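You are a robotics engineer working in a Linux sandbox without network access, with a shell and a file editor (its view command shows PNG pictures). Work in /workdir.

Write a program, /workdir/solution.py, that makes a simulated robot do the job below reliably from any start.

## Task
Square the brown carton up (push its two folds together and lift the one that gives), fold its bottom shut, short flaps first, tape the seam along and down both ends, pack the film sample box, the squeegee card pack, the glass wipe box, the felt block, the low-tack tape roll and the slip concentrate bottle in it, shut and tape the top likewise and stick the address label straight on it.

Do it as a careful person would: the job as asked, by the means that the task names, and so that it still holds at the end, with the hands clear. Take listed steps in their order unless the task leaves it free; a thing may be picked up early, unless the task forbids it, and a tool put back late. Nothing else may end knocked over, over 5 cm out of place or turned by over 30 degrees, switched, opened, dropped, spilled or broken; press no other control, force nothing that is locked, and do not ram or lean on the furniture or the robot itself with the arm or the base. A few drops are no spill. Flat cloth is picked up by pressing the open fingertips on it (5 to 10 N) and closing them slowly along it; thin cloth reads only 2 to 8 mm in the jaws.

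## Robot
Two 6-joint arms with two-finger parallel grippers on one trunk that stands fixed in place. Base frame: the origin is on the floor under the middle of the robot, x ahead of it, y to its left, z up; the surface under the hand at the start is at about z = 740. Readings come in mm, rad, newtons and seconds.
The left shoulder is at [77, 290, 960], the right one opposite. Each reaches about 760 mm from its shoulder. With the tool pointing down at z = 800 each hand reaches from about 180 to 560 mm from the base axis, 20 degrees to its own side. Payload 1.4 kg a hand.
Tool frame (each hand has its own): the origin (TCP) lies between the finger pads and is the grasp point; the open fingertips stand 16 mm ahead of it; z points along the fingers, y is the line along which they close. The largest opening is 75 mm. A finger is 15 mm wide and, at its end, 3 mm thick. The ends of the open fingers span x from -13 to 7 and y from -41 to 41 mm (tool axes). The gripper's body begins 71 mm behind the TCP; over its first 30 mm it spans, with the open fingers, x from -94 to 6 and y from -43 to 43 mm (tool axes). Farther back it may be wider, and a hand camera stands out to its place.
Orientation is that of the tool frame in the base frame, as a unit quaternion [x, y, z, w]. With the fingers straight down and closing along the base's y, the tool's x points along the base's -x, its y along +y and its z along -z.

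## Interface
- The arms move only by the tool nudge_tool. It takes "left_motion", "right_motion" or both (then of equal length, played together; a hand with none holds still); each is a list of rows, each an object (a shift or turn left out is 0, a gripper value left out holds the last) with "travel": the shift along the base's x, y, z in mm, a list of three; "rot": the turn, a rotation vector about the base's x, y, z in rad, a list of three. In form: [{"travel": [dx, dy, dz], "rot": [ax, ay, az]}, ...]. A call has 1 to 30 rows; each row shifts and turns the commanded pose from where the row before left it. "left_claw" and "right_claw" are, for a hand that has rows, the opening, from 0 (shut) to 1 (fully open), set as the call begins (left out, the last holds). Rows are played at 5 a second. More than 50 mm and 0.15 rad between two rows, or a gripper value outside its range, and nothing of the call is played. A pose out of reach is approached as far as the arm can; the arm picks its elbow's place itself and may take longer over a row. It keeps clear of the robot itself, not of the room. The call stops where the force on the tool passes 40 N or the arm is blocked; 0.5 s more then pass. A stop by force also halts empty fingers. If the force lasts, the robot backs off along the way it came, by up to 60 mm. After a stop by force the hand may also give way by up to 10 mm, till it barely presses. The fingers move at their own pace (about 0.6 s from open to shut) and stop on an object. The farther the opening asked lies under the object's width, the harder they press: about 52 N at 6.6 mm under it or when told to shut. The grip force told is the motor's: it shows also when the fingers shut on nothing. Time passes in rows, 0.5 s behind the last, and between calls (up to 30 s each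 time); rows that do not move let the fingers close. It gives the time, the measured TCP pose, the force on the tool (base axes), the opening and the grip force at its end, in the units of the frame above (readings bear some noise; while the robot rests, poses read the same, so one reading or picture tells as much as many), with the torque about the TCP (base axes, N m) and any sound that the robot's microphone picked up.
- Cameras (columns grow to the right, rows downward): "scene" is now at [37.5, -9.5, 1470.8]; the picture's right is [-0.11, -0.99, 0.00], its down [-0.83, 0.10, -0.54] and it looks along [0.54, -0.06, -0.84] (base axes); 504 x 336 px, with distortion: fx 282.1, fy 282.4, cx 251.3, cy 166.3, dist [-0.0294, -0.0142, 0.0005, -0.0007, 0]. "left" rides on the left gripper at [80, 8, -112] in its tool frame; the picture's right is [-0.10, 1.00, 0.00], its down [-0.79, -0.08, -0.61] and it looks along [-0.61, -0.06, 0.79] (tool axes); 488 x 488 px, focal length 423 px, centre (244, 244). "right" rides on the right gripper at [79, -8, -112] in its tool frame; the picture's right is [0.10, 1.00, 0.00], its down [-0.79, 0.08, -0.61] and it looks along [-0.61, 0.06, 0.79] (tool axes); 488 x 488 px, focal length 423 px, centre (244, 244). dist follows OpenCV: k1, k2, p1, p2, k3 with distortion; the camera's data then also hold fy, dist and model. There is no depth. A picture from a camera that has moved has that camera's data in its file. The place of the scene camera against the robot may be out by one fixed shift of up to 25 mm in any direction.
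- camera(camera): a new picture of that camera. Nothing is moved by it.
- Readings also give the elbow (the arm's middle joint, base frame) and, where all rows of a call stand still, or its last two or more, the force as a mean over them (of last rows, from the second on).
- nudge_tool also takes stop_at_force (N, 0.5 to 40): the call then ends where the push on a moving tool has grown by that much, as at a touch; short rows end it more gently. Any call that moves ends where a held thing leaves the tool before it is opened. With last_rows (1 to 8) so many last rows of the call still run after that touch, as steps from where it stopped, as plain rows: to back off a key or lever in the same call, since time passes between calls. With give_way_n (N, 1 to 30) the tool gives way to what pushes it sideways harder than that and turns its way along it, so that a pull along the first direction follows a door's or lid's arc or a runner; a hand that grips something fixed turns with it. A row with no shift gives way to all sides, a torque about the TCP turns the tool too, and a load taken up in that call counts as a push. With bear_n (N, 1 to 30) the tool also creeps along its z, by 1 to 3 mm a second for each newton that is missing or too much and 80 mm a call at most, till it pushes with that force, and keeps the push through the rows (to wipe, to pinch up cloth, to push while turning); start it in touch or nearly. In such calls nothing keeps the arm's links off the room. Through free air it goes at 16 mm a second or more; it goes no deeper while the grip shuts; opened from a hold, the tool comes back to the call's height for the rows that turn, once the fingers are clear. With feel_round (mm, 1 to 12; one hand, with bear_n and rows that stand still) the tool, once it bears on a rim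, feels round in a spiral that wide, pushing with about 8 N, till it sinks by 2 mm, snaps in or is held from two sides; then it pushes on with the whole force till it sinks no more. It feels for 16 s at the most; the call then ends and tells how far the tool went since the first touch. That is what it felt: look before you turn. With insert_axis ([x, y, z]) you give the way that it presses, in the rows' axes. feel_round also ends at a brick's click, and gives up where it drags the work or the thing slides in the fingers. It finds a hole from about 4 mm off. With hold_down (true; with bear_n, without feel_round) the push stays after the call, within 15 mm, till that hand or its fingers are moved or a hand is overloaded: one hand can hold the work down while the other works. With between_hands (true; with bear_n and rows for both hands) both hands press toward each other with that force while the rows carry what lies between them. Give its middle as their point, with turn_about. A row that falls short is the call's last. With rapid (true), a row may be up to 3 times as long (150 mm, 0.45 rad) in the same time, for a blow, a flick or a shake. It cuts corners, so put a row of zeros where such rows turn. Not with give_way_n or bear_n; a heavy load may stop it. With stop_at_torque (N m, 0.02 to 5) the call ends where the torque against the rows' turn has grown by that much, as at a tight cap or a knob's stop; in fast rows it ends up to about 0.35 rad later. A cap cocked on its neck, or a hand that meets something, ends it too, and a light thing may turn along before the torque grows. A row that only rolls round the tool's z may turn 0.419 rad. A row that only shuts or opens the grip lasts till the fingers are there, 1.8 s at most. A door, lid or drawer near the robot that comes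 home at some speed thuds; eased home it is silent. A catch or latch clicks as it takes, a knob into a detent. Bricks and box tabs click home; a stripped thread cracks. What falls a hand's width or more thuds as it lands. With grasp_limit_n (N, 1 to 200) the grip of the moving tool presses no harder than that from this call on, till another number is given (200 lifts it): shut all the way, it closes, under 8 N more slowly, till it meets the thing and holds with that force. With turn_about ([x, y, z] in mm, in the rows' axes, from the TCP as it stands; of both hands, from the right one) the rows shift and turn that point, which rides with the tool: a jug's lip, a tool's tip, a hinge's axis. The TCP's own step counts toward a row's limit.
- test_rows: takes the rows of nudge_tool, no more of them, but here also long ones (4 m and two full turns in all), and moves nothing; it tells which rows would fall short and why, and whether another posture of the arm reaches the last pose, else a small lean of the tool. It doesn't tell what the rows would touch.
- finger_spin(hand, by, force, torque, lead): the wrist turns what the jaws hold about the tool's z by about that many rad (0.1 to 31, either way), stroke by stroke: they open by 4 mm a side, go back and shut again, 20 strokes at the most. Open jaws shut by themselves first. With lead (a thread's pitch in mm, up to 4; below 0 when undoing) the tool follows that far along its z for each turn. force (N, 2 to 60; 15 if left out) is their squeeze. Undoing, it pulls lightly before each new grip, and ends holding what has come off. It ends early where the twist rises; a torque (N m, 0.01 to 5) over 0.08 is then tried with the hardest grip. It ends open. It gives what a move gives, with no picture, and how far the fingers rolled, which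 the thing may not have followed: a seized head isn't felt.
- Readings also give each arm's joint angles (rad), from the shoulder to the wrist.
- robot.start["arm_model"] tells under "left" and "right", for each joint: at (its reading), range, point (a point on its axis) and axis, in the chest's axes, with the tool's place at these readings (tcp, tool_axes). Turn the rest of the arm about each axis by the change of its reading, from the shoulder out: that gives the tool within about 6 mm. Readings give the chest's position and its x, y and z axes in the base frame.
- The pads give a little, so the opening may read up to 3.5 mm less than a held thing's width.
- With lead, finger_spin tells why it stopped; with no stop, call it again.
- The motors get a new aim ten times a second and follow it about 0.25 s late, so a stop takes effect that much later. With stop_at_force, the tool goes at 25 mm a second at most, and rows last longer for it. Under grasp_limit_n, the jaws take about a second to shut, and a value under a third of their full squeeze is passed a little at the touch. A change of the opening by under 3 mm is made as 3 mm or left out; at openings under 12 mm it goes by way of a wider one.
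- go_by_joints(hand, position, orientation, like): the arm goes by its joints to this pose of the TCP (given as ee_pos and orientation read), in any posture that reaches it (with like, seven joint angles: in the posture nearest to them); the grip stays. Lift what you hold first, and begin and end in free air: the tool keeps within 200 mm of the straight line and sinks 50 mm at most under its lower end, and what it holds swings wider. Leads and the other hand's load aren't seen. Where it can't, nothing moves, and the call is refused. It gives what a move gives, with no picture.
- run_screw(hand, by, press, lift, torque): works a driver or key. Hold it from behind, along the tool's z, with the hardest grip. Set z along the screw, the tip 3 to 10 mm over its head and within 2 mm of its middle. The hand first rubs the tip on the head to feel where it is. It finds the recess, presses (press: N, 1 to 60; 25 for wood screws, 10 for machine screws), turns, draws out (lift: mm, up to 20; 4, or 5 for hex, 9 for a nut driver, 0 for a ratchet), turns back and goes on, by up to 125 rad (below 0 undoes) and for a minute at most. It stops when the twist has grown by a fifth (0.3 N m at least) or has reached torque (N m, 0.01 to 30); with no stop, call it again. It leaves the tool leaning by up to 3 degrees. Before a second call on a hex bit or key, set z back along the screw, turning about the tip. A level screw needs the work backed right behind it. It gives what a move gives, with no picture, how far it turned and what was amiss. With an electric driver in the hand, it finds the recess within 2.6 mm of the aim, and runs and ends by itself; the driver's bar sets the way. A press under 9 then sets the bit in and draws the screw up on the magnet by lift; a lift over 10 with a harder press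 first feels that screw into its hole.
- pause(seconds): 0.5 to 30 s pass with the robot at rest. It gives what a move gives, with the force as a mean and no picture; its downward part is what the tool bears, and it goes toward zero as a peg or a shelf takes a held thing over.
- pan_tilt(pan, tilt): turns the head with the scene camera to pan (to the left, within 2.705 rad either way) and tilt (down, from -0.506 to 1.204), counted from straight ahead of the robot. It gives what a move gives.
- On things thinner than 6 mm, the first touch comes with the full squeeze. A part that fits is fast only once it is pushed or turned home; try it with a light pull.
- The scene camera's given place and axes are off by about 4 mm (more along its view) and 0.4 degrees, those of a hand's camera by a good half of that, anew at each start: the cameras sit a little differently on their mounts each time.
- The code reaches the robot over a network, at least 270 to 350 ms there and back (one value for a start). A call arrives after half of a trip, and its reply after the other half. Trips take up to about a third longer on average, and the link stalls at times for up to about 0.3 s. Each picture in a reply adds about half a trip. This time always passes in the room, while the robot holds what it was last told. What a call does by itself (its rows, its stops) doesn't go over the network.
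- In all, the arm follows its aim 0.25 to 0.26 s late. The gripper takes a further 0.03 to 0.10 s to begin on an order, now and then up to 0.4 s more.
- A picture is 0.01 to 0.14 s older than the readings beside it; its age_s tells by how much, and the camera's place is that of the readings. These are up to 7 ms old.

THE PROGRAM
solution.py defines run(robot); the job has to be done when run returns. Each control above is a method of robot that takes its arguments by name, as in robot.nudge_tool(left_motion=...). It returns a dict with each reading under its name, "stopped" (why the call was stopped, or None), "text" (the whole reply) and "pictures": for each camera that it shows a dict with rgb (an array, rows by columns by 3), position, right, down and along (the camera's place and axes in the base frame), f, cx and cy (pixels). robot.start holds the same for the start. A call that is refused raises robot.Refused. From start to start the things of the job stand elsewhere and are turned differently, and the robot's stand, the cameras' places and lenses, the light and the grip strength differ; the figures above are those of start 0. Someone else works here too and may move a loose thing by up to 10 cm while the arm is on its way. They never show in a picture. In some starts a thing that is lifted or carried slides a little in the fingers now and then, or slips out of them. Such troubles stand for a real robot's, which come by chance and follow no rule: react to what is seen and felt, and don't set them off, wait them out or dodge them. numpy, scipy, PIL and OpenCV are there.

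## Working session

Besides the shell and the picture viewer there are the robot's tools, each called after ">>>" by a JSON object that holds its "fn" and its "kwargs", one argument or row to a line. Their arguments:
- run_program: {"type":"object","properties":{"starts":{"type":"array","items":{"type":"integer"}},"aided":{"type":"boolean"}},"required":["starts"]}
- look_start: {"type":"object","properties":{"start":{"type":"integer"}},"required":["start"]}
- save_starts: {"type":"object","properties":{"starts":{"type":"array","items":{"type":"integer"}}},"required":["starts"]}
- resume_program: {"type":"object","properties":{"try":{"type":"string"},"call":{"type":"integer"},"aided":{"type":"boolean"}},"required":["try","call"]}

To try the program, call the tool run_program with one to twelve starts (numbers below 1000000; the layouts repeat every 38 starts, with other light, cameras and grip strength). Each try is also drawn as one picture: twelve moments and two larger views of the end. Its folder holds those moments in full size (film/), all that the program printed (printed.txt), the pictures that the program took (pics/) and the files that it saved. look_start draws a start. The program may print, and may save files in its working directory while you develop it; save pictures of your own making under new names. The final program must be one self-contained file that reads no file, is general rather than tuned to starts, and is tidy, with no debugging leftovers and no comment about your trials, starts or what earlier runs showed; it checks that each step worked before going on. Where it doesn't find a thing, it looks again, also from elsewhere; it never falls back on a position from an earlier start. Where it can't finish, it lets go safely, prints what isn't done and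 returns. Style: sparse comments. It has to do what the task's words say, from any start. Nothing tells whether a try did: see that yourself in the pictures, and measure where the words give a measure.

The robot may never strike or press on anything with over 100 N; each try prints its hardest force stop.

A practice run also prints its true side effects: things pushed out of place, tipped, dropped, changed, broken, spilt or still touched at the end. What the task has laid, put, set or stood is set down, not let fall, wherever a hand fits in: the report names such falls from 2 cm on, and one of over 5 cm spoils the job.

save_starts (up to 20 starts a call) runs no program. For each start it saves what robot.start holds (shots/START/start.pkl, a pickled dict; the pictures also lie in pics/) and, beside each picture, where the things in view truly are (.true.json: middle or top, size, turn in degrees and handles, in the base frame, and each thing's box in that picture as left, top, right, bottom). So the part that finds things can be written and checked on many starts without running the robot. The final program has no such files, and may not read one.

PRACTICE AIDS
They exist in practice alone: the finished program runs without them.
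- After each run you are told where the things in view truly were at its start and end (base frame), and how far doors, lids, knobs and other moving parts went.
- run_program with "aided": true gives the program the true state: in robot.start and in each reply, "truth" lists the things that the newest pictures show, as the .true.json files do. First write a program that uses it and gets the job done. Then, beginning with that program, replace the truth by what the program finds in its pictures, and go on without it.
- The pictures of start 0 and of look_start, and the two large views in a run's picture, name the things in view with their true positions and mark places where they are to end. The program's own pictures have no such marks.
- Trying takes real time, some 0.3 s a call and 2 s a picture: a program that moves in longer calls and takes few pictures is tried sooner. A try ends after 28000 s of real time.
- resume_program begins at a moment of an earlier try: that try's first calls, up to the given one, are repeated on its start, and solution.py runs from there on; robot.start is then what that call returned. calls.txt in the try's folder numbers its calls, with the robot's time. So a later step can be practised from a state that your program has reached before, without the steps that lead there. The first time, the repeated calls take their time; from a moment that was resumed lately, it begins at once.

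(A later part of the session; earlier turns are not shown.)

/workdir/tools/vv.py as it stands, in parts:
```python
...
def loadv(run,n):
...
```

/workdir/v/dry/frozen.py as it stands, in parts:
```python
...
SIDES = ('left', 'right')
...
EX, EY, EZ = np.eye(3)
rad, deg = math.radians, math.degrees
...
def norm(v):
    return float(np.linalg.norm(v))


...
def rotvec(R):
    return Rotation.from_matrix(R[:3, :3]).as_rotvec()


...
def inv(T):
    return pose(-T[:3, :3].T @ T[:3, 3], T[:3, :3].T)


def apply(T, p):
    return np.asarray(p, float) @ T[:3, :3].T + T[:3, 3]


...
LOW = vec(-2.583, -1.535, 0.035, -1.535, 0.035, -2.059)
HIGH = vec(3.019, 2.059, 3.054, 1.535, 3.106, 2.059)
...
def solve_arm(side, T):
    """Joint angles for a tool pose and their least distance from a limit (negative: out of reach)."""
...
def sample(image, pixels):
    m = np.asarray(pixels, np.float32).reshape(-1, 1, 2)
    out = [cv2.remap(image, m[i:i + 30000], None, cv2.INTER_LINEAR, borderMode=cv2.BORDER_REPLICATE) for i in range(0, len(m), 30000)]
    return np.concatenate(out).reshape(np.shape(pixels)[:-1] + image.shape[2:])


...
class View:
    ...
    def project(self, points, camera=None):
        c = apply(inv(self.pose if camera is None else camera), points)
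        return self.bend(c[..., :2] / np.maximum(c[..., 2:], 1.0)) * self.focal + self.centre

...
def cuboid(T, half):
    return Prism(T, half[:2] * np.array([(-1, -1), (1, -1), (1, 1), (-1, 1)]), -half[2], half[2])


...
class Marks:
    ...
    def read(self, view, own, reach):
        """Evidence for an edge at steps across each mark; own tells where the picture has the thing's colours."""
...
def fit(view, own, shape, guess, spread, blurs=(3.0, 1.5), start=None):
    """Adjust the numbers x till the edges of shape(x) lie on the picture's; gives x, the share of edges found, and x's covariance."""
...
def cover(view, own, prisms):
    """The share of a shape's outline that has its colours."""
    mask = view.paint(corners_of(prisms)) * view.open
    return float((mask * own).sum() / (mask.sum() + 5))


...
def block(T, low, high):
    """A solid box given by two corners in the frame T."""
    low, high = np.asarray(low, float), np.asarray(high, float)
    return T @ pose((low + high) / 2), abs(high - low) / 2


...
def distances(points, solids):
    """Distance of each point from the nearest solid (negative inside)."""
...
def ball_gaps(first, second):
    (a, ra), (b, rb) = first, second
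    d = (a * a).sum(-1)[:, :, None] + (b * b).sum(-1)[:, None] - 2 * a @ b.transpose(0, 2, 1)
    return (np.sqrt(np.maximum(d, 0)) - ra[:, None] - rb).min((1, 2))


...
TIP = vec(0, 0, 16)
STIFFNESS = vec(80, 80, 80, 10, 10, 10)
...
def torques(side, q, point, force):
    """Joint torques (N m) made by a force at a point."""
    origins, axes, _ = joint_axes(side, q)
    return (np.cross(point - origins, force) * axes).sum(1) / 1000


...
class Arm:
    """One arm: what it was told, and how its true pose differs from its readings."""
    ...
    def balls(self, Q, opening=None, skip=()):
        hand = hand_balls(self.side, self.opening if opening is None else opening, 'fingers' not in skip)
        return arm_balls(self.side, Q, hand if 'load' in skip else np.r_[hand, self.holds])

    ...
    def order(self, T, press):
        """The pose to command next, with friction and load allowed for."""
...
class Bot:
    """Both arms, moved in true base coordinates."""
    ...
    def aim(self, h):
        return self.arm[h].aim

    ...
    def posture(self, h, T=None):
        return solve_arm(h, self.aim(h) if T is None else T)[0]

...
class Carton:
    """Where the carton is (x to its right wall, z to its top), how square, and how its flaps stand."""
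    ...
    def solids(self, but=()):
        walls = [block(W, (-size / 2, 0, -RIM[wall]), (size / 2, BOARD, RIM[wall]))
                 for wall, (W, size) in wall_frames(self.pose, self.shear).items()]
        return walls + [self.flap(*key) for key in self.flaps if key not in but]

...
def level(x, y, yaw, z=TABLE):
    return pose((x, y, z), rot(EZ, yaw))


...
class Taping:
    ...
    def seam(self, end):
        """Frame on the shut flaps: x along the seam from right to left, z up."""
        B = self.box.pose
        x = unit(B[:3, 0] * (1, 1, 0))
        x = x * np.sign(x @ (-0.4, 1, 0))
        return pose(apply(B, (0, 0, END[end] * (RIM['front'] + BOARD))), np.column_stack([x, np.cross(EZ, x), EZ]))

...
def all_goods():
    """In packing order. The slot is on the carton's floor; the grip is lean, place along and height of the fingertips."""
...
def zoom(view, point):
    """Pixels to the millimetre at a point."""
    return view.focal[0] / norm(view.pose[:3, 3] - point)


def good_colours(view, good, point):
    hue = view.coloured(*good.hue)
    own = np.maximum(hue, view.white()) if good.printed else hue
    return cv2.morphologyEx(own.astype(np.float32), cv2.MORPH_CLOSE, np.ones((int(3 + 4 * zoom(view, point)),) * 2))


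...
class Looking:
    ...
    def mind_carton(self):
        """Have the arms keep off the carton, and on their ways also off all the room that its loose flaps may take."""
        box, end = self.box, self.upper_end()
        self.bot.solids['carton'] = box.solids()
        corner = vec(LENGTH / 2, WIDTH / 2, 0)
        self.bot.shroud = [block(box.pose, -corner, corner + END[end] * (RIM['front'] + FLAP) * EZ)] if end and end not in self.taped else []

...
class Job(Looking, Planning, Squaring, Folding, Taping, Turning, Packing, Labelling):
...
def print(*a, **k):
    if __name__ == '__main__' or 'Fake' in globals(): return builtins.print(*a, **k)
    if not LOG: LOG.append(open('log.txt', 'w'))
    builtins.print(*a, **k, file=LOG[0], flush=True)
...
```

```bash
cd /workdir && cat tools/lib.py | head -30; cat > tools/ckl.py <<'E'
"""ckl(file): a Job restored from a checkpoint, without robot"""
exec(open('/workdir/tools/lib.py').read())
import glob
def ckl(pat):
    f=sorted(glob.glob('/workdir/runs/'+pat))[0]; d=pickle.load(open(f,'rb'))
    j=Job.__new__(Job); b=j.bot=Bot.__new__(Bot); b.arm={}; b.shroud=[]; b.heard=''
    for h in SIDES: b.arm[h]=Arm.__new__(Arm); b.arm[h].__dict__.update(d['arm'][h])
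    b.solids=d['solids']; j.__dict__.update(d['job']); j.box=Carton(None,0); j.box.__dict__.update(d['box']); j.goods=all_goods()
    for g,e in zip(j.goods,d['goods']): g.pose=e['pose']
    j.mind_carton(); return j
E
cat > /tmp/t.py <<'E'
exec(open('/workdir/tools/ckl.py').read())
for p in ('070_start43/ck_1042*','070_start43/ck_2039*','070_start43/ck_2193*','070_start41/ck_6*side*'):
    j=ckl(p); b=j.bot; a=b.arm['left']; q=b.posture('left'); print(p,a.aim[:3,3],np.round(q,2).tolist(), LOW, HIGH, 'lead',np.round(solve_arm('left',a.sent)[0]-q,2).tolist())
    c,r=a.balls(q,0)
    for n,g in b.solids.items():
        d=distances(c[0],g)-r
        if d.min()<40: print('  ',n,d.min().round(),d.argmin())
    print('  arm',ball_gaps((c,r),b.arm['right'].balls(b.posture('right'))), 'lead15', np.round(torques('left',q,apply(a.aim,TIP),15*EZ)/STIFFNESS,2).tolist(), c[0,:9].round().tolist())
E
python3 /tmp/t.py; grep -A7 "choose hold the carton" runs/070_start43/log.txt | cut -c1-170 | sed -n '9,24p'
```

```text
exec(''.join(open('/workdir/'+f).read() for f in open('/workdir/src/ORDER').read().split())+open('/workdir/src/dev.py').read())
from PIL import Image, ImageDraw
def tile(ims,cols,out):
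    h=max(i.shape[0] for i in ims); w=max(i.shape[1] for i in ims)
    W=np.zeros((h*((len(ims)+cols-1)//cols),w*cols,3),np.uint8)
    for k,i in enumerate(ims):
        if i.ndim==2: i=np.dstack([i]*3)
        W[(k//cols)*h:(k//cols)*h+i.shape[0],(k%cols)*w:(k%cols)*w+i.shape[1]]=np.clip(i,0,255)
    Image.fromarray(W).save(out)
def draw(v,segs,s=1,col=(0,255,0),im=None,camera=None):
    if im is None: im=cv2.resize(v.rgb.astype(np.uint8),None,fx=s,fy=s,interpolation=cv2.INTER_CUBIC)
    for a,b in segs:
        p=(v.project(np.linspace(a,b,8),camera)+0.5)*s-0.5
        cv2.polylines(im,[np.round(np.clip(p,-5000,5000)*16).astype(np.int32)],False,col,1,cv2.LINE_AA,4)
    return im
def loadpic(path):
    d=json.load(open(path[:-4]+'.json')); d['rgb']=np.array(Image.open(path).convert('RGB')); return d
def loadview(f):
    p,P,at,T=pickle.load(open(f,'rb')); v=View(p); v.pose=P; v.at=at; v.T=T; return v
def ortho(v,F,xr,yr,s=3):
    """picture rectified on the plane z=0 of F; x up, y left"""
    X,Y=np.meshgrid(np.arange(xr[1],xr[0],-1/s),np.arange(yr[1],yr[0],-1/s),indexing='ij')
    p=v.project(apply(F,np.stack([X,Y,0*X],-1))); im=sample(v.rgb,p); im[~v.inside(p,0)]=0
    im=np.ascontiguousarray((255*(np.clip(im,0,255)/255)**0.6).astype(np.uint8))
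    for x in range(int(math.ceil(xr[0]/20))*20,int(xr[1]),20):
        r=min(int((xr[1]-x)*s),im.shape[0]-1); im[r,::4]=(0,255,0); cv2.putText(im,str(x),(2,r),0,0.35,(0,255,255))
    for y in range(int(math.ceil(yr[0]/20))*20,int(yr[1]),20):
        c=min(int((yr[1]-y)*s),im.shape[1]-1); im[::4,c]=(0,255,0); cv2.putText(im,str(y),(c,10),0,0.35,(0,255,255))
    return im
def tri(obs):
070_start43/ck_1042* [ 501.6 -101.2  932.9] [0.62, 0.73, 1.28, 0.24, 1.06, -0.39] [-2.6 -1.5  0.  -1.5  0.  -2.1] [3.  2.1 3.1 1.5 3.1 2.1] lead [-0.01, 0.03, -0.06, 0.06, -0.01, -0.05]
   carton 1.0 28
  arm [41.5] lead15 [0.0, -0.11, -0.08, -0.24, -0.07, -0.0] [[147.0, 237.0, 1059.0], [183.0, 211.0, 1108.0], [218.0, 186.0, 1158.0], [239.0, 171.0, 1212.0], [275.0, 145.0, 1191.0], [311.0, 119.0, 1170.0], [347.0, 93.0, 1149.0], [383.0, 67.0, 1128.0], [419.0, 41.0, 1108.0]]
070_start43/ck_2039* [447.9 -24.4 929.2] [0.44, 0.82, 1.11, 0.83, 0.67, -0.05] [-2.6 -1.5  0.  -1.5  0.  -2.1] [3.  2.1 3.1 1.5 3.1 2.1] lead [-0.0, 0.15, -0.01, 0.11, 0.21, -0.09]
   carton -3.0 28
  arm [72.4] lead15 [0.0, -0.09, -0.05, -0.04, -0.2, 0.05] [[165.0, 251.0, 1050.0], [209.0, 230.0, 1095.0], [253.0, 210.0, 1140.0], [272.0, 201.0, 1197.0], [313.0, 181.0, 1180.0], [355.0, 162.0, 1162.0], [396.0, 143.0, 1145.0], [438.0, 123.0, 1128.0], [480.0, 104.0, 1111.0]]
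070_start43/ck_2193* [413.4  -0.6 929.2] [0.42, 0.7, 1.31, 0.85, 0.64, -0.17] [-2.6 -1.5  0.  -1.5  0.  -2.1] [3.  2.1 3.1 1.5 3.1 2.1] lead [-0.0, 0.13, -0.0, 0.07, 0.22, -0.09]
   carton -3.0 28
  arm [41.] lead15 [0.0, -0.08, -0.05, -0.02, -0.2, 0.05] [[156.0, 257.0, 1061.0], [194.0, 240.0, 1112.0], [233.0, 222.0, 1162.0], [256.0, 212.0, 1217.0], [296.0, 193.0, 1196.0], [337.0, 175.0, 1175.0], [377.0, 157.0, 1155.0], [418.0, 139.0, 1134.0], [458.0, 120.0, 1114.0]]
070_start41/ck_6*side* [464.1  -1.9 929.2] [0.4, 0.56, 1.59, 0.28, 0.85, 0.39] [-2.6 -1.5  0.  -1.5  0.  -2.1] [3.  2.1 3.1 1.5 3.1 2.1] lead [-0.01, 0.11, 0.08, 0.16, 0.14, -0.02]
   carton -3.0 28
  arm [28.3] lead15 [0.0, -0.09, -0.06, -0.15, -0.15, 0.05] [[143.0, 265.0, 1072.0], [176.0, 251.0, 1128.0], [208.0, 238.0, 1183.0], [239.0, 225.0, 1233.0], [276.0, 209.0, 1207.0], [314.0, 193.0, 1180.0], [352.0, 178.0, 1153.0], [390.0, 162.0, 1126.0], [427.0, 146.0, 1099.0]]
--
   choose hold the carton [23.9, 0, 120, 55, 120]
CK side 2039s call +877 cpu 252
  roll (103, 12) [102.  -3.  14.] F [-2. -3. -2.] box 389,-44,865 yaw-39
   >> [2044.9] heard: snap
   >> [2046.8] heard: rip
  roll (127.5, -10) [127. -12.  14.] F [-0. -0.  3.] box 389,-44,865 yaw-39
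fold and tape the bottom: the roller has left its track
CK trouble 2047s call +881 cpu 252
--
   choose hold the carton [22.7, 60, 120, 55, 120]
CK side 2194s call +956 cpu 263
  roll (103, 12) [102.   1.  13.] F [0. 1. 1.] box 420,-86,865 yaw-42
  roll (127.5, -10) [128.  -1.  -9.] F [-0. -0. -0.] box 420,-86,865 yaw-42
   >> [2203.0] heard: rip
  roll (125.5, -10) [123.  -0.  -9.] F [ 4.  0. -0.] box 420,-86,865 yaw-42
```

```bash
cd /workdir && cat > /tmp/t.py <<'E'
exec(open('/workdir/tools/ckl.py').read())
for p in sorted(glob.glob('/workdir/runs/0[67]*/ck_*side*')+glob.glob('/workdir/runs/070*/ck_*held*')):
    j=ckl(p[14:]); b=j.bot; a=b.arm['left']
    if not a.press.any(): a.order(a.aim,-15*EZ); print('*',end='')
    q=b.posture('left'); print(p[14:36],np.round(solve_arm('left',a.sent)[0]-q,2).tolist(),'tcp',round(norm(a.sent[:3,3]-a.aim[:3,3])),'rot %.2f'%norm(rotvec(a.sent@inv(a.aim))), np.round(solve_arm('left',a.sent)[0],2).tolist())
E
python3 /tmp/t.py; grep -h -i blocked runs/0[56]*/log.txt runs/070*/log.txt | cut -c1-150 | head
```

```text
063_start15/ck_1204.1_ [0.0, 0.13, 0.01, 0.05, 0.15, 0.02] tcp 83 rot 0.25 [0.56, 1.04, 1.09, 0.92, 1.18, 0.02]
063_start15/ck_536.6_0 [0.01, 0.13, 0.01, 0.02, 0.23, 0.0] tcp 88 rot 0.28 [0.42, 0.92, 1.16, 0.98, 0.86, -0.22]
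069_start38/ck_642.2_0 [-0.01, 0.14, -0.02, 0.06, 0.2, -0.07] tcp 83 rot 0.24 [0.37, 0.96, 1.06, 1.11, 0.82, -0.37]
069_start40/ck_866.8_0 [0.01, 0.1, 0.03, 0.03, 0.23, -0.08] tcp 86 rot 0.26 [0.43, 1.02, 0.95, 1.06, 0.87, -0.26]
070_start41/ck_1009.8_ [-0.01, 0.11, 0.09, 0.22, -0.02, 0.02] tcp 126 rot 0.42 [0.68, 0.54, 1.68, 0.64, 1.47, -0.08]
070_start41/ck_1071.5_ [-0.01, 0.1, 0.07, 0.14, 0.15, -0.02] tcp 105 rot 0.34 [0.33, 0.69, 1.62, 0.5, 0.96, 0.29]
070_start41/ck_1170.0_ [-0.01, 0.11, 0.09, 0.22, -0.01, 0.03] tcp 127 rot 0.43 [0.68, 0.55, 1.68, 0.64, 1.47, -0.08]
070_start41/ck_617.9_0 [-0.02, 0.1, 0.09, 0.22, -0.02, 0.01] tcp 126 rot 0.42 [0.72, 0.57, 1.64, 0.65, 1.5, -0.04]
070_start41/ck_679.5_0 [-0.01, 0.11, 0.08, 0.16, 0.14, -0.02] tcp 110 rot 0.36 [0.39, 0.67, 1.67, 0.45, 1.0, 0.37]
070_start41/ck_852.1_0 [-0.01, 0.11, 0.09, 0.22, -0.01, 0.02] tcp 125 rot 0.42 [0.67, 0.54, 1.69, 0.64, 1.47, -0.09]
070_start41/ck_913.2_0 [-0.01, 0.1, 0.07, 0.14, 0.15, -0.02] tcp 104 rot 0.34 [0.33, 0.68, 1.63, 0.5, 0.96, 0.28]
070_start42/ck_557.4_0 [0.01, 0.06, 0.11, 0.19, 0.01, 0.05] tcp 113 rot 0.37 [0.82, 0.41, 1.83, 0.57, 1.59, 0.07]
070_start42/ck_619.2_0 [0.01, 0.06, 0.11, -0.07, 0.22, 0.0] tcp 84 rot 0.24 [0.42, 0.9, 1.18, 1.01, 0.84, -0.31]
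*070_start43/ck_1042.4_ [-0.01, 0.15, 0.02, 0.31, 0.08, -0.05] tcp 148 rot 0.47 [0.61, 0.88, 1.3, 0.56, 1.14, -0.44]
070_start43/ck_1983.0_ [-0.01, 0.13, 0.05, 0.24, -0.02, -0.04] tcp 117 rot 0.43 [0.84, 0.4, 1.87, 0.6, 1.65, 0.08]
070_start43/ck_2039.2_ [-0.0, 0.15, -0.01, 0.11, 0.21, -0.09] tcp 97 rot 0.28 [0.44, 0.96, 1.09, 0.94, 0.88, -0.14]
070_start43/ck_2136.5_ [-0.01, 0.13, 0.05, 0.25, -0.01, -0.04] tcp 120 rot 0.43 [0.84, 0.45, 1.8, 0.62, 1.63, 0.04]
070_start43/ck_2193.9_ [-0.0, 0.13, -0.0, 0.07, 0.22, -0.09] tcp 89 rot 0.26 [0.42, 0.83, 1.3, 0.92, 0.86, -0.26]
070_start43/ck_981.9_0 [-0.02, 0.13, 0.05, 0.25, -0.02, -0.05] tcp 119 rot 0.42 [0.84, 0.51, 1.71, 0.64, 1.63, 0.05]
070_start44/ck_600.9_0 [-0.0, 0.09, 0.09, 0.18, -0.02, 0.02] tcp 112 rot 0.36 [0.83, 0.42, 1.83, 0.55, 1.59, 0.07]
070_start44/ck_665.0_0 [0.0, 0.08, 0.08, -0.05, 0.19, -0.02] tcp 80 rot 0.21 [0.42, 0.81, 1.33, 0.85, 0.82, -0.23]
070_start44/ck_765.0_0 [-0.0, 0.1, 0.09, 0.18, -0.05, 0.02] tcp 114 rot 0.37 [0.84, 0.43, 1.83, 0.55, 1.58, 0.09]
*070_start44/ck_831.1_0 [-0.0, 0.1, 0.1, 0.19, 0.05, 0.02] tcp 131 rot 0.40 [0.59, 0.79, 1.42, 0.45, 1.06, -0.42]
   >> [133.1] stopped in row 2 (right hand): the arm was blocked (hand on something outside); the commanded pose is now the measured one
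   >> [334.6] stopped in row 8 (right hand): the arm was blocked (hand on something outside); the commanded pose is now the measured one
   press 335s box 570,-24,866 yaw-21 sh87 Bb-5 Fb3 Lb97 Bt7 | l e0,0,0 F0,0,0 r e0,0,0 F0,0,0 stopped in row 8 (right hand): the arm was blocked (hand
   >> [1042.4] stopped in row 4 (left hand): the arm was blocked (hand on something outside); the commanded pose is now the measured one
   >> [831.1] stopped in row 4 (left hand): the arm was blocked (hand on something outside); the commanded pose is now the measured one
```

```bash
cd /workdir && cat > /tmp/t.py <<'E'
import sys; sys.argv=['']
exec(open('/workdir/tools/vv.py').read().split("if __name__")[0])
for s,n in ((41,58),(41,70),(42,56),(44,60),(44,50),(43,131)):
    v=loadv('/workdir/runs/070_start%d'%s,n); j=Job.__new__(Job); j.box=v.box; S=j.seam('bottom')
    def sat(p): return sample(v.saturation,v.project(apply(S,np.array(p,float))))
    print(s,n,'across',(100*sat([(0,y,0) for y in range(-60,61,8)])).round().astype(int),'along',(100*sat([(x,0,0) for x in range(-105,106,30)])).round().astype(int),'wall',(100*sat([(113.5,0,-z) for z in range(6,80,8)])).round().astype(int),(100*sat([(113.5,50,-30)])).round())
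E
python3 /tmp/t.py
cat > /tmp/t2.py <<'E'
import sys; sys.argv=['']
exec(open('/workdir/tools/vv.py').read().split("if __name__")[0])
g=all_goods()[4]
for n in (34,40,41,42,45,48,51,54,57):
    v=loadv('/workdir/runs/070_start38',n); t=v.d['truth'].get('felt block')
    if not t: continue
    c=apply(v.d['gauge'],t['centre']); own=good_colours(v,g,c); blur=zoom(v,c)
    sh=lambda x:[cuboid(*block(level(*x[:3]),(-x[4]/2,-x[5]/2,x[3]),(x[4]/2,x[5]/2,24)))]
    x,share,_=fit(v,own,sh,(*c[:2],rad(t['yaw']),10,70,36),(8,8,.1,6,2,2),(5*blur,2.5*blur,blur))
    print(n,(x[:2]-c[:2]).round(1),x[3:].round(1),round(share,2),round(cover(v,own,sh(x)),2),t['size'])
E
python3 /tmp/t2.py
```

```text
41 58 across [42 41 40 41 45 70 76 75 75 75 70 45 42 40 41 41] along [74 74 75 76 76 76 75 74] wall [73 73 72 72 72 70 66 55 46 41] [42.]
41 70 across [42 43 42 41 44 66 76 76 74 75 72 47 41 40 40 41] along [75 75 75 75 75 76 76 74] wall [74 74 74 73 73 71 65 54 45 41] [41.]
42 56 across [42 42 42 41 44 64 75 76 75 75 74 52 42 41 41 41] along [72 75 74 75 76 75 75 70] wall [72 73 73 74 73 71 63 53 45 42] [42.]
44 60 across [41 41 41 41 43 66 75 75 74 73 70 46 40 40 40 40] along [72 74 75 74 74 75 75 75] wall [73 76 75 74 73 73 69 58 48 43] [41.]
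44 50 across [43 36 72 65 47 40 49 34 39 39 39 39 39 38 39 38] along [37 37 37 37 36 36 39 40] wall [41 40 40 41 40 40 41 40 39 39] [40.]
43 131 across [44 39 60 45 28 15 50 35 39 40 40 40 39 40 39 39] along [39 39 39 38 36 36 37 40] wall [41 41 41 41 41 41 41 41 41 40] [41.]
34 [-2.5  1.3] [16.6 67.3 36. ] 0.97 0.99 [70.0, 36.0, 24.0]
40 [-1.6 -4. ] [16.6 67.3 34.8] 0.96 0.99 [70.0, 36.0, 24.0]
41 [-1.3 -0.7] [16.7 67.9 35.1] 0.98 0.99 [70.0, 36.0, 24.0]
42 [1.8 2.9] [16.7 68.4 35.4] 0.91 0.92 [70.0, 36.0, 24.0]
45 [-0.7  2. ] [16.7 68.3 35.7] 0.97 1.0 [70.0, 36.0, 24.0]
48 [-1.3  1. ] [16.9 68.5 35.6] 0.96 0.99 [70.0, 36.0, 24.0]
51 [-0.2  1.8] [16.2 68.5 35.1] 0.95 0.99 [70.0, 36.0, 24.0]
54 [-0.4  2.2] [16.9 68.2 35.4] 0.96 0.99 [70.0, 36.0, 24.0]
57 [-0.8  1.6] [17.3 68.6 35.3] 0.97 0.99 [70.0, 36.0, 24.0]
```

```bash
cd /workdir && grep -h -B4 -A3 'slipped' runs/069_start40/log.txt | cut -c1-170 | head -24; grep -h -c 'slipped' runs/0[67]*/log.txt | tr '\n' ' '; echo; grep -h INHAND runs/070*/log.txt | grep -v 'red tape' | cut -c1-90; cat src/label.py
```

```text
   confirm v73 0.87 0.91 [ 439. -485.  769.]
   gun gripped w21.9 756s box 426,-64,866 yaw-42 sh88  | l e0,1,-1 F0,1,-1 r e-2,1,-4 F0,0,-2 
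CK gun bottom 758s call +345 cpu 90
   >> [760.8] stopped in row 5 (right hand): the held thing left the tool; the commanded pose is now the measured one
fold and tape the bottom: a thing slipped out of the right hand
CK trouble 761s call +346 cpu 91
survey v75 770s 0.91 0.96 114 at 424,-65,866 y-42 sh89 Fb48/51 Bb48/? Lb89/? Rb94/?
   poster [733.75, -21.85, 0.0, 0.51, 422.99, 303.68]
0 0 0 0 0 0 0 0 1 0 1 0 0 0 0 0 
   INHAND [170.1] squeegee [-26.  -2.   9.] -> [-20.  -3.  10.] w52.9
   INHAND [206.5] low-tack [-4. -0. 12.] -> [-2.  3. 11.] w50.1
   INHAND [234.0] glass wi [-2. -2. 10.] -> [ 1. -1. 10.] w46.7
   INHAND [173.2] glass wi [-2.  1. 11.] -> [ 0. -3. 10.] w46.6
   INHAND [151.8] squeegee [ 3.  1. 10.] -> [6. 0. 8.] w52.7
   INHAND [229.0] film sam [-3. -1.  7.] -> [ 4. -2.  7.] w35.6


# ---------------------------------------------------------------- labelling

LABEL, LABEL_LEVEL, BITE = vec(114, 76), TABLE + 75.5, 15.0
BITTEN = pose((BITE - LABEL[0] / 2, 0, 0))


def drooping(along=0.0, across=0.0, turn=0.0, droop=rad(12)):
    """The label in the tool's frame as it hangs from the fingers."""
    return inv(label_grip(0)) @ BITTEN @ pose((along, across, 0), rot(EY, droop) @ rot(EZ, turn)) @ inv(BITTEN)


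def label_grip(pitch):
    """The tool in the label's frame (x from its free end to its rear), fingers above and below it."""
    return BITTEN @ pointed((0, 0, 0), leaning(0, rad(90 - pitch), math.pi / 2))


class Labelling:
    def label_lies(self, L):
        self.label = L
        self.bot.solids['feeder'] = [block(L, (-33, -60, -75), (85, 60, 0))]

    def find_label(self):
        before = place_of(self.label)
        x = self.confirm('right', lambda x: label_shape(level(*x, LABEL_LEVEL)), paper, before, (5, 5, 0.04))
        if x is not None:
            self.label_lies(level(*x, LABEL_LEVEL))
        return x is not None and norm((x - before) * (1, 1, 100)) < 12

    def label_takes(self):
        for pitch in (22, 30, 36):
            T = self.label @ label_grip(pitch)
            poses = [T, T @ pose((0, 0, -45)), shifted(T, 85 * EZ - 50 * self.label[:3, 0])]
            yield self.bot.merit('right', poses, skip=['arm', 'fingers'], opening=26) - 0.3 * abs(pitch - 30), pitch

    def label_goals(self):
        """Places along the seam, as seen from the carton, where the label can be laid."""
        for side, turn in itertools.product((1, -1), (0, math.pi)):
            goal = self.seam('top') @ pose((0, side * 29, 0), rot(EZ, turn))
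            T = shifted(goal @ label_grip(35), 3 * EZ)
            poses = [T, T @ pose((0, 0, -40)), shifted(T, 80 * EZ)]
            yield self.bot.merit('right', poses, skip=['arm', 'fingers', 'load'], opening=12) + 8 + side, inv(self.box.pose) @ goal

    def label_stations(self):
        here = place_of(self.box.pose)
        for spot in [here] + [vec(x, y, rad(a)) for x in (410, 440, 470) for y in (-70, -40, -10, 20) for a in (150, 162)]:
            change = np.r_[spot[:2] - here[:2], wrap(spot[2] - here[2], math.pi)]
            with self.supposing(self.box.moved(shifted(turned(self.box.pose, EZ, change[2]), (*change[:2], 0)))):
                score = min(*[max(o[0] for o in ways) for ways in (self.label_takes(), self.label_goals())], self.standing_room(self.box, 20), 18)
            yield score - 0.03 * norm(change * (1, 1, 150)), spot

    def take_label(self):
        """Pinch the label's free end and peel it off the feeder."""
        b = self.bot
        grip = label_grip(*self.choose(self.label_takes(), 'take the label', -8))
        self.alone('right', self.label @ grip @ pose((0, 0, -45)), claw={'right': 26})
        b.settle('right')
        if not self.find_label():
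            return
        T, along = self.label @ grip, self.label[:3, 0]
        b.move(right=shifted(T, -22 * along), speed=50)
        b.settle('right')
        b.move(right=T, speed=40)
        b.move(claw={'right': 0}, rest=4)
        b.move(right=[shifted(T, up * EZ - back * along) for back, up in ((3, 12), (12, 30), (30, 55), (50, 85))], speed=25)
        b.arm['right'].holds = beads([block(drooping(), (-30, -38, -4), (57, 38, 4))], 20)

    def held_label(self):
        """Look at the label in the fingers and at the carton under it; gives the label's shift and turn in them, or None."""
        T = self.bot.at('right')

        def shape(x):
            return label_shape(T @ drooping(*x))
        guess = vec(0, 0, 0, rad(12))
        view = self.vantage('left', apply(T @ drooping(), [(x, y, 0) for x in (0, 57) for y in (-38, 38)]), ['load'])
        own = cv2.morphologyEx(view.white(), cv2.MORPH_CLOSE, np.ones((11, 11)))
        starts = [guess + (0, across, turn, 0) for across in (0, -10, 10) for turn in (0, -0.15, 0.15, -0.3, 0.3)]
        x, share, _ = fit(view, own, shape, guess, (8, 8, 0.15, 0.12), (8, 4, 2), max(starts, key=lambda x: cover(view, own, shape(x))[0]))
        found = cover(view, own, shape(x)) > 0.6
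        print('   held label v%d' % self.shots, x * (1, 1, 57, 57), share, cover(view, own, shape(x))) #DEV
        view.open *= 1 - view.paint(corners_of(shape(x)), 4)
        self.survey(reach=60, view=view)
        return inv(drooping(droop=0)) @ drooping(*x[:3], 0) if found else None

    def stick_label(self):
        """Lay the label in the fingers on the carton, its far end first."""
        b = self.bot
        spot, = self.choose(self.label_goals(), 'lay the label', -8)
        goal = self.box.pose @ spot

        def lowered(height):
            return shifted(goal @ label_grip(32), (height + 3) * EZ + 0.56 * height ** 2 / (LABEL[0] - BITE) * goal[:3, 0])
        self.alone('right', lowered(85))
        b.settle('right')
        slip = self.held_label()
        if slip is None:
            return b.arm['right'].release()
        goal = self.box.pose @ spot @ inv(slip)
        self.together(left=self.aside('left'), right=lowered(85))
        if self.stirred(15):
            return None
        b.settle('right')
        b.arm['right'].release()
        b.move(right=[lowered(z) for z in (70, 52, 35, 20, 8, 3)], speed=25, rest=3)
        b.move(right=lowered(6), claw={'right': 12}, rest=4)
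        b.move(right=shifted(lowered(6), -32 * goal[:3, 0]), speed=20)
        return b.move(right=shifted(lowered(6), 45 * EZ - 45 * goal[:3, 0]), speed=80)

    def laid_label(self):
        """Where the label lies on the carton, or None."""
        self.retire()
        self.resurvey([self.box])
        view, S = self.look('scene'), self.seam('top')
        return spot_label(view, view.paint([apply(S, [(x, y, 0) for x in (-125, 125) for y in (-90, 90)])]), S[2, 3])

    def dab_label(self, L):
        b = self.bot

        def options():
            for h, veer, lean, roll in itertools.product(SIDES, (0, 180), (10, 25, 40), (180, 0)):
                R = leaning(rad(veer), rad(lean), rad(roll))
                poses = [L @ pointed((x, 0, z), R) for x in (-50, 50) for z in (0, 35)]
                yield b.merit(h, poses, skip=['arm', 'fingers'], opening=38) - 0.1 * lean, h, veer, lean, R
        h, _, _, R = self.choose(options(), 'press the label on')
        self.alone(h, L @ pointed((50, 0, 35), R), claw={h: 38})
        if self.stirred(15):
            return False
        for x in np.linspace(50, -50, 8):
            b.move(**{h: L @ pointed((x, 0, 12), R)}, speed=60, least=2)
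            b.move(**{h: L @ pointed((x, 0, 0), R)}, press={h: -7 * EZ}, least=3, rest=1)
            b.move(**{h: L @ pointed((x, 0, 12), R)}, press={h: np.zeros(3)}, least=2)
        b.move(**{h: L @ pointed((-50, 0, 45), R)})
        return True

    def put_label(self):
        for _ in range(8):
            if len(self.bot.arm['right'].holds):
                self.stick_label()
                continue
            L = self.laid_label()
            if L is None:
                self.bring(*self.choose(self.label_stations(), 'label the carton', -8), 14)
                self.take_label()
            elif self.dab_label(L):
                askew = abs(deg(wrap(heading_of(L[:3, 0]) - heading_of(self.box.pose[:3, 0]), math.pi)))
                print('   label at', apply(inv(self.seam('top')), L[:3, 3]), askew) #DEV
                if askew > 8:
                    print('The label is %.0f degrees askew.' % askew)
                return
        raise Trouble('the label is not on the carton')
```

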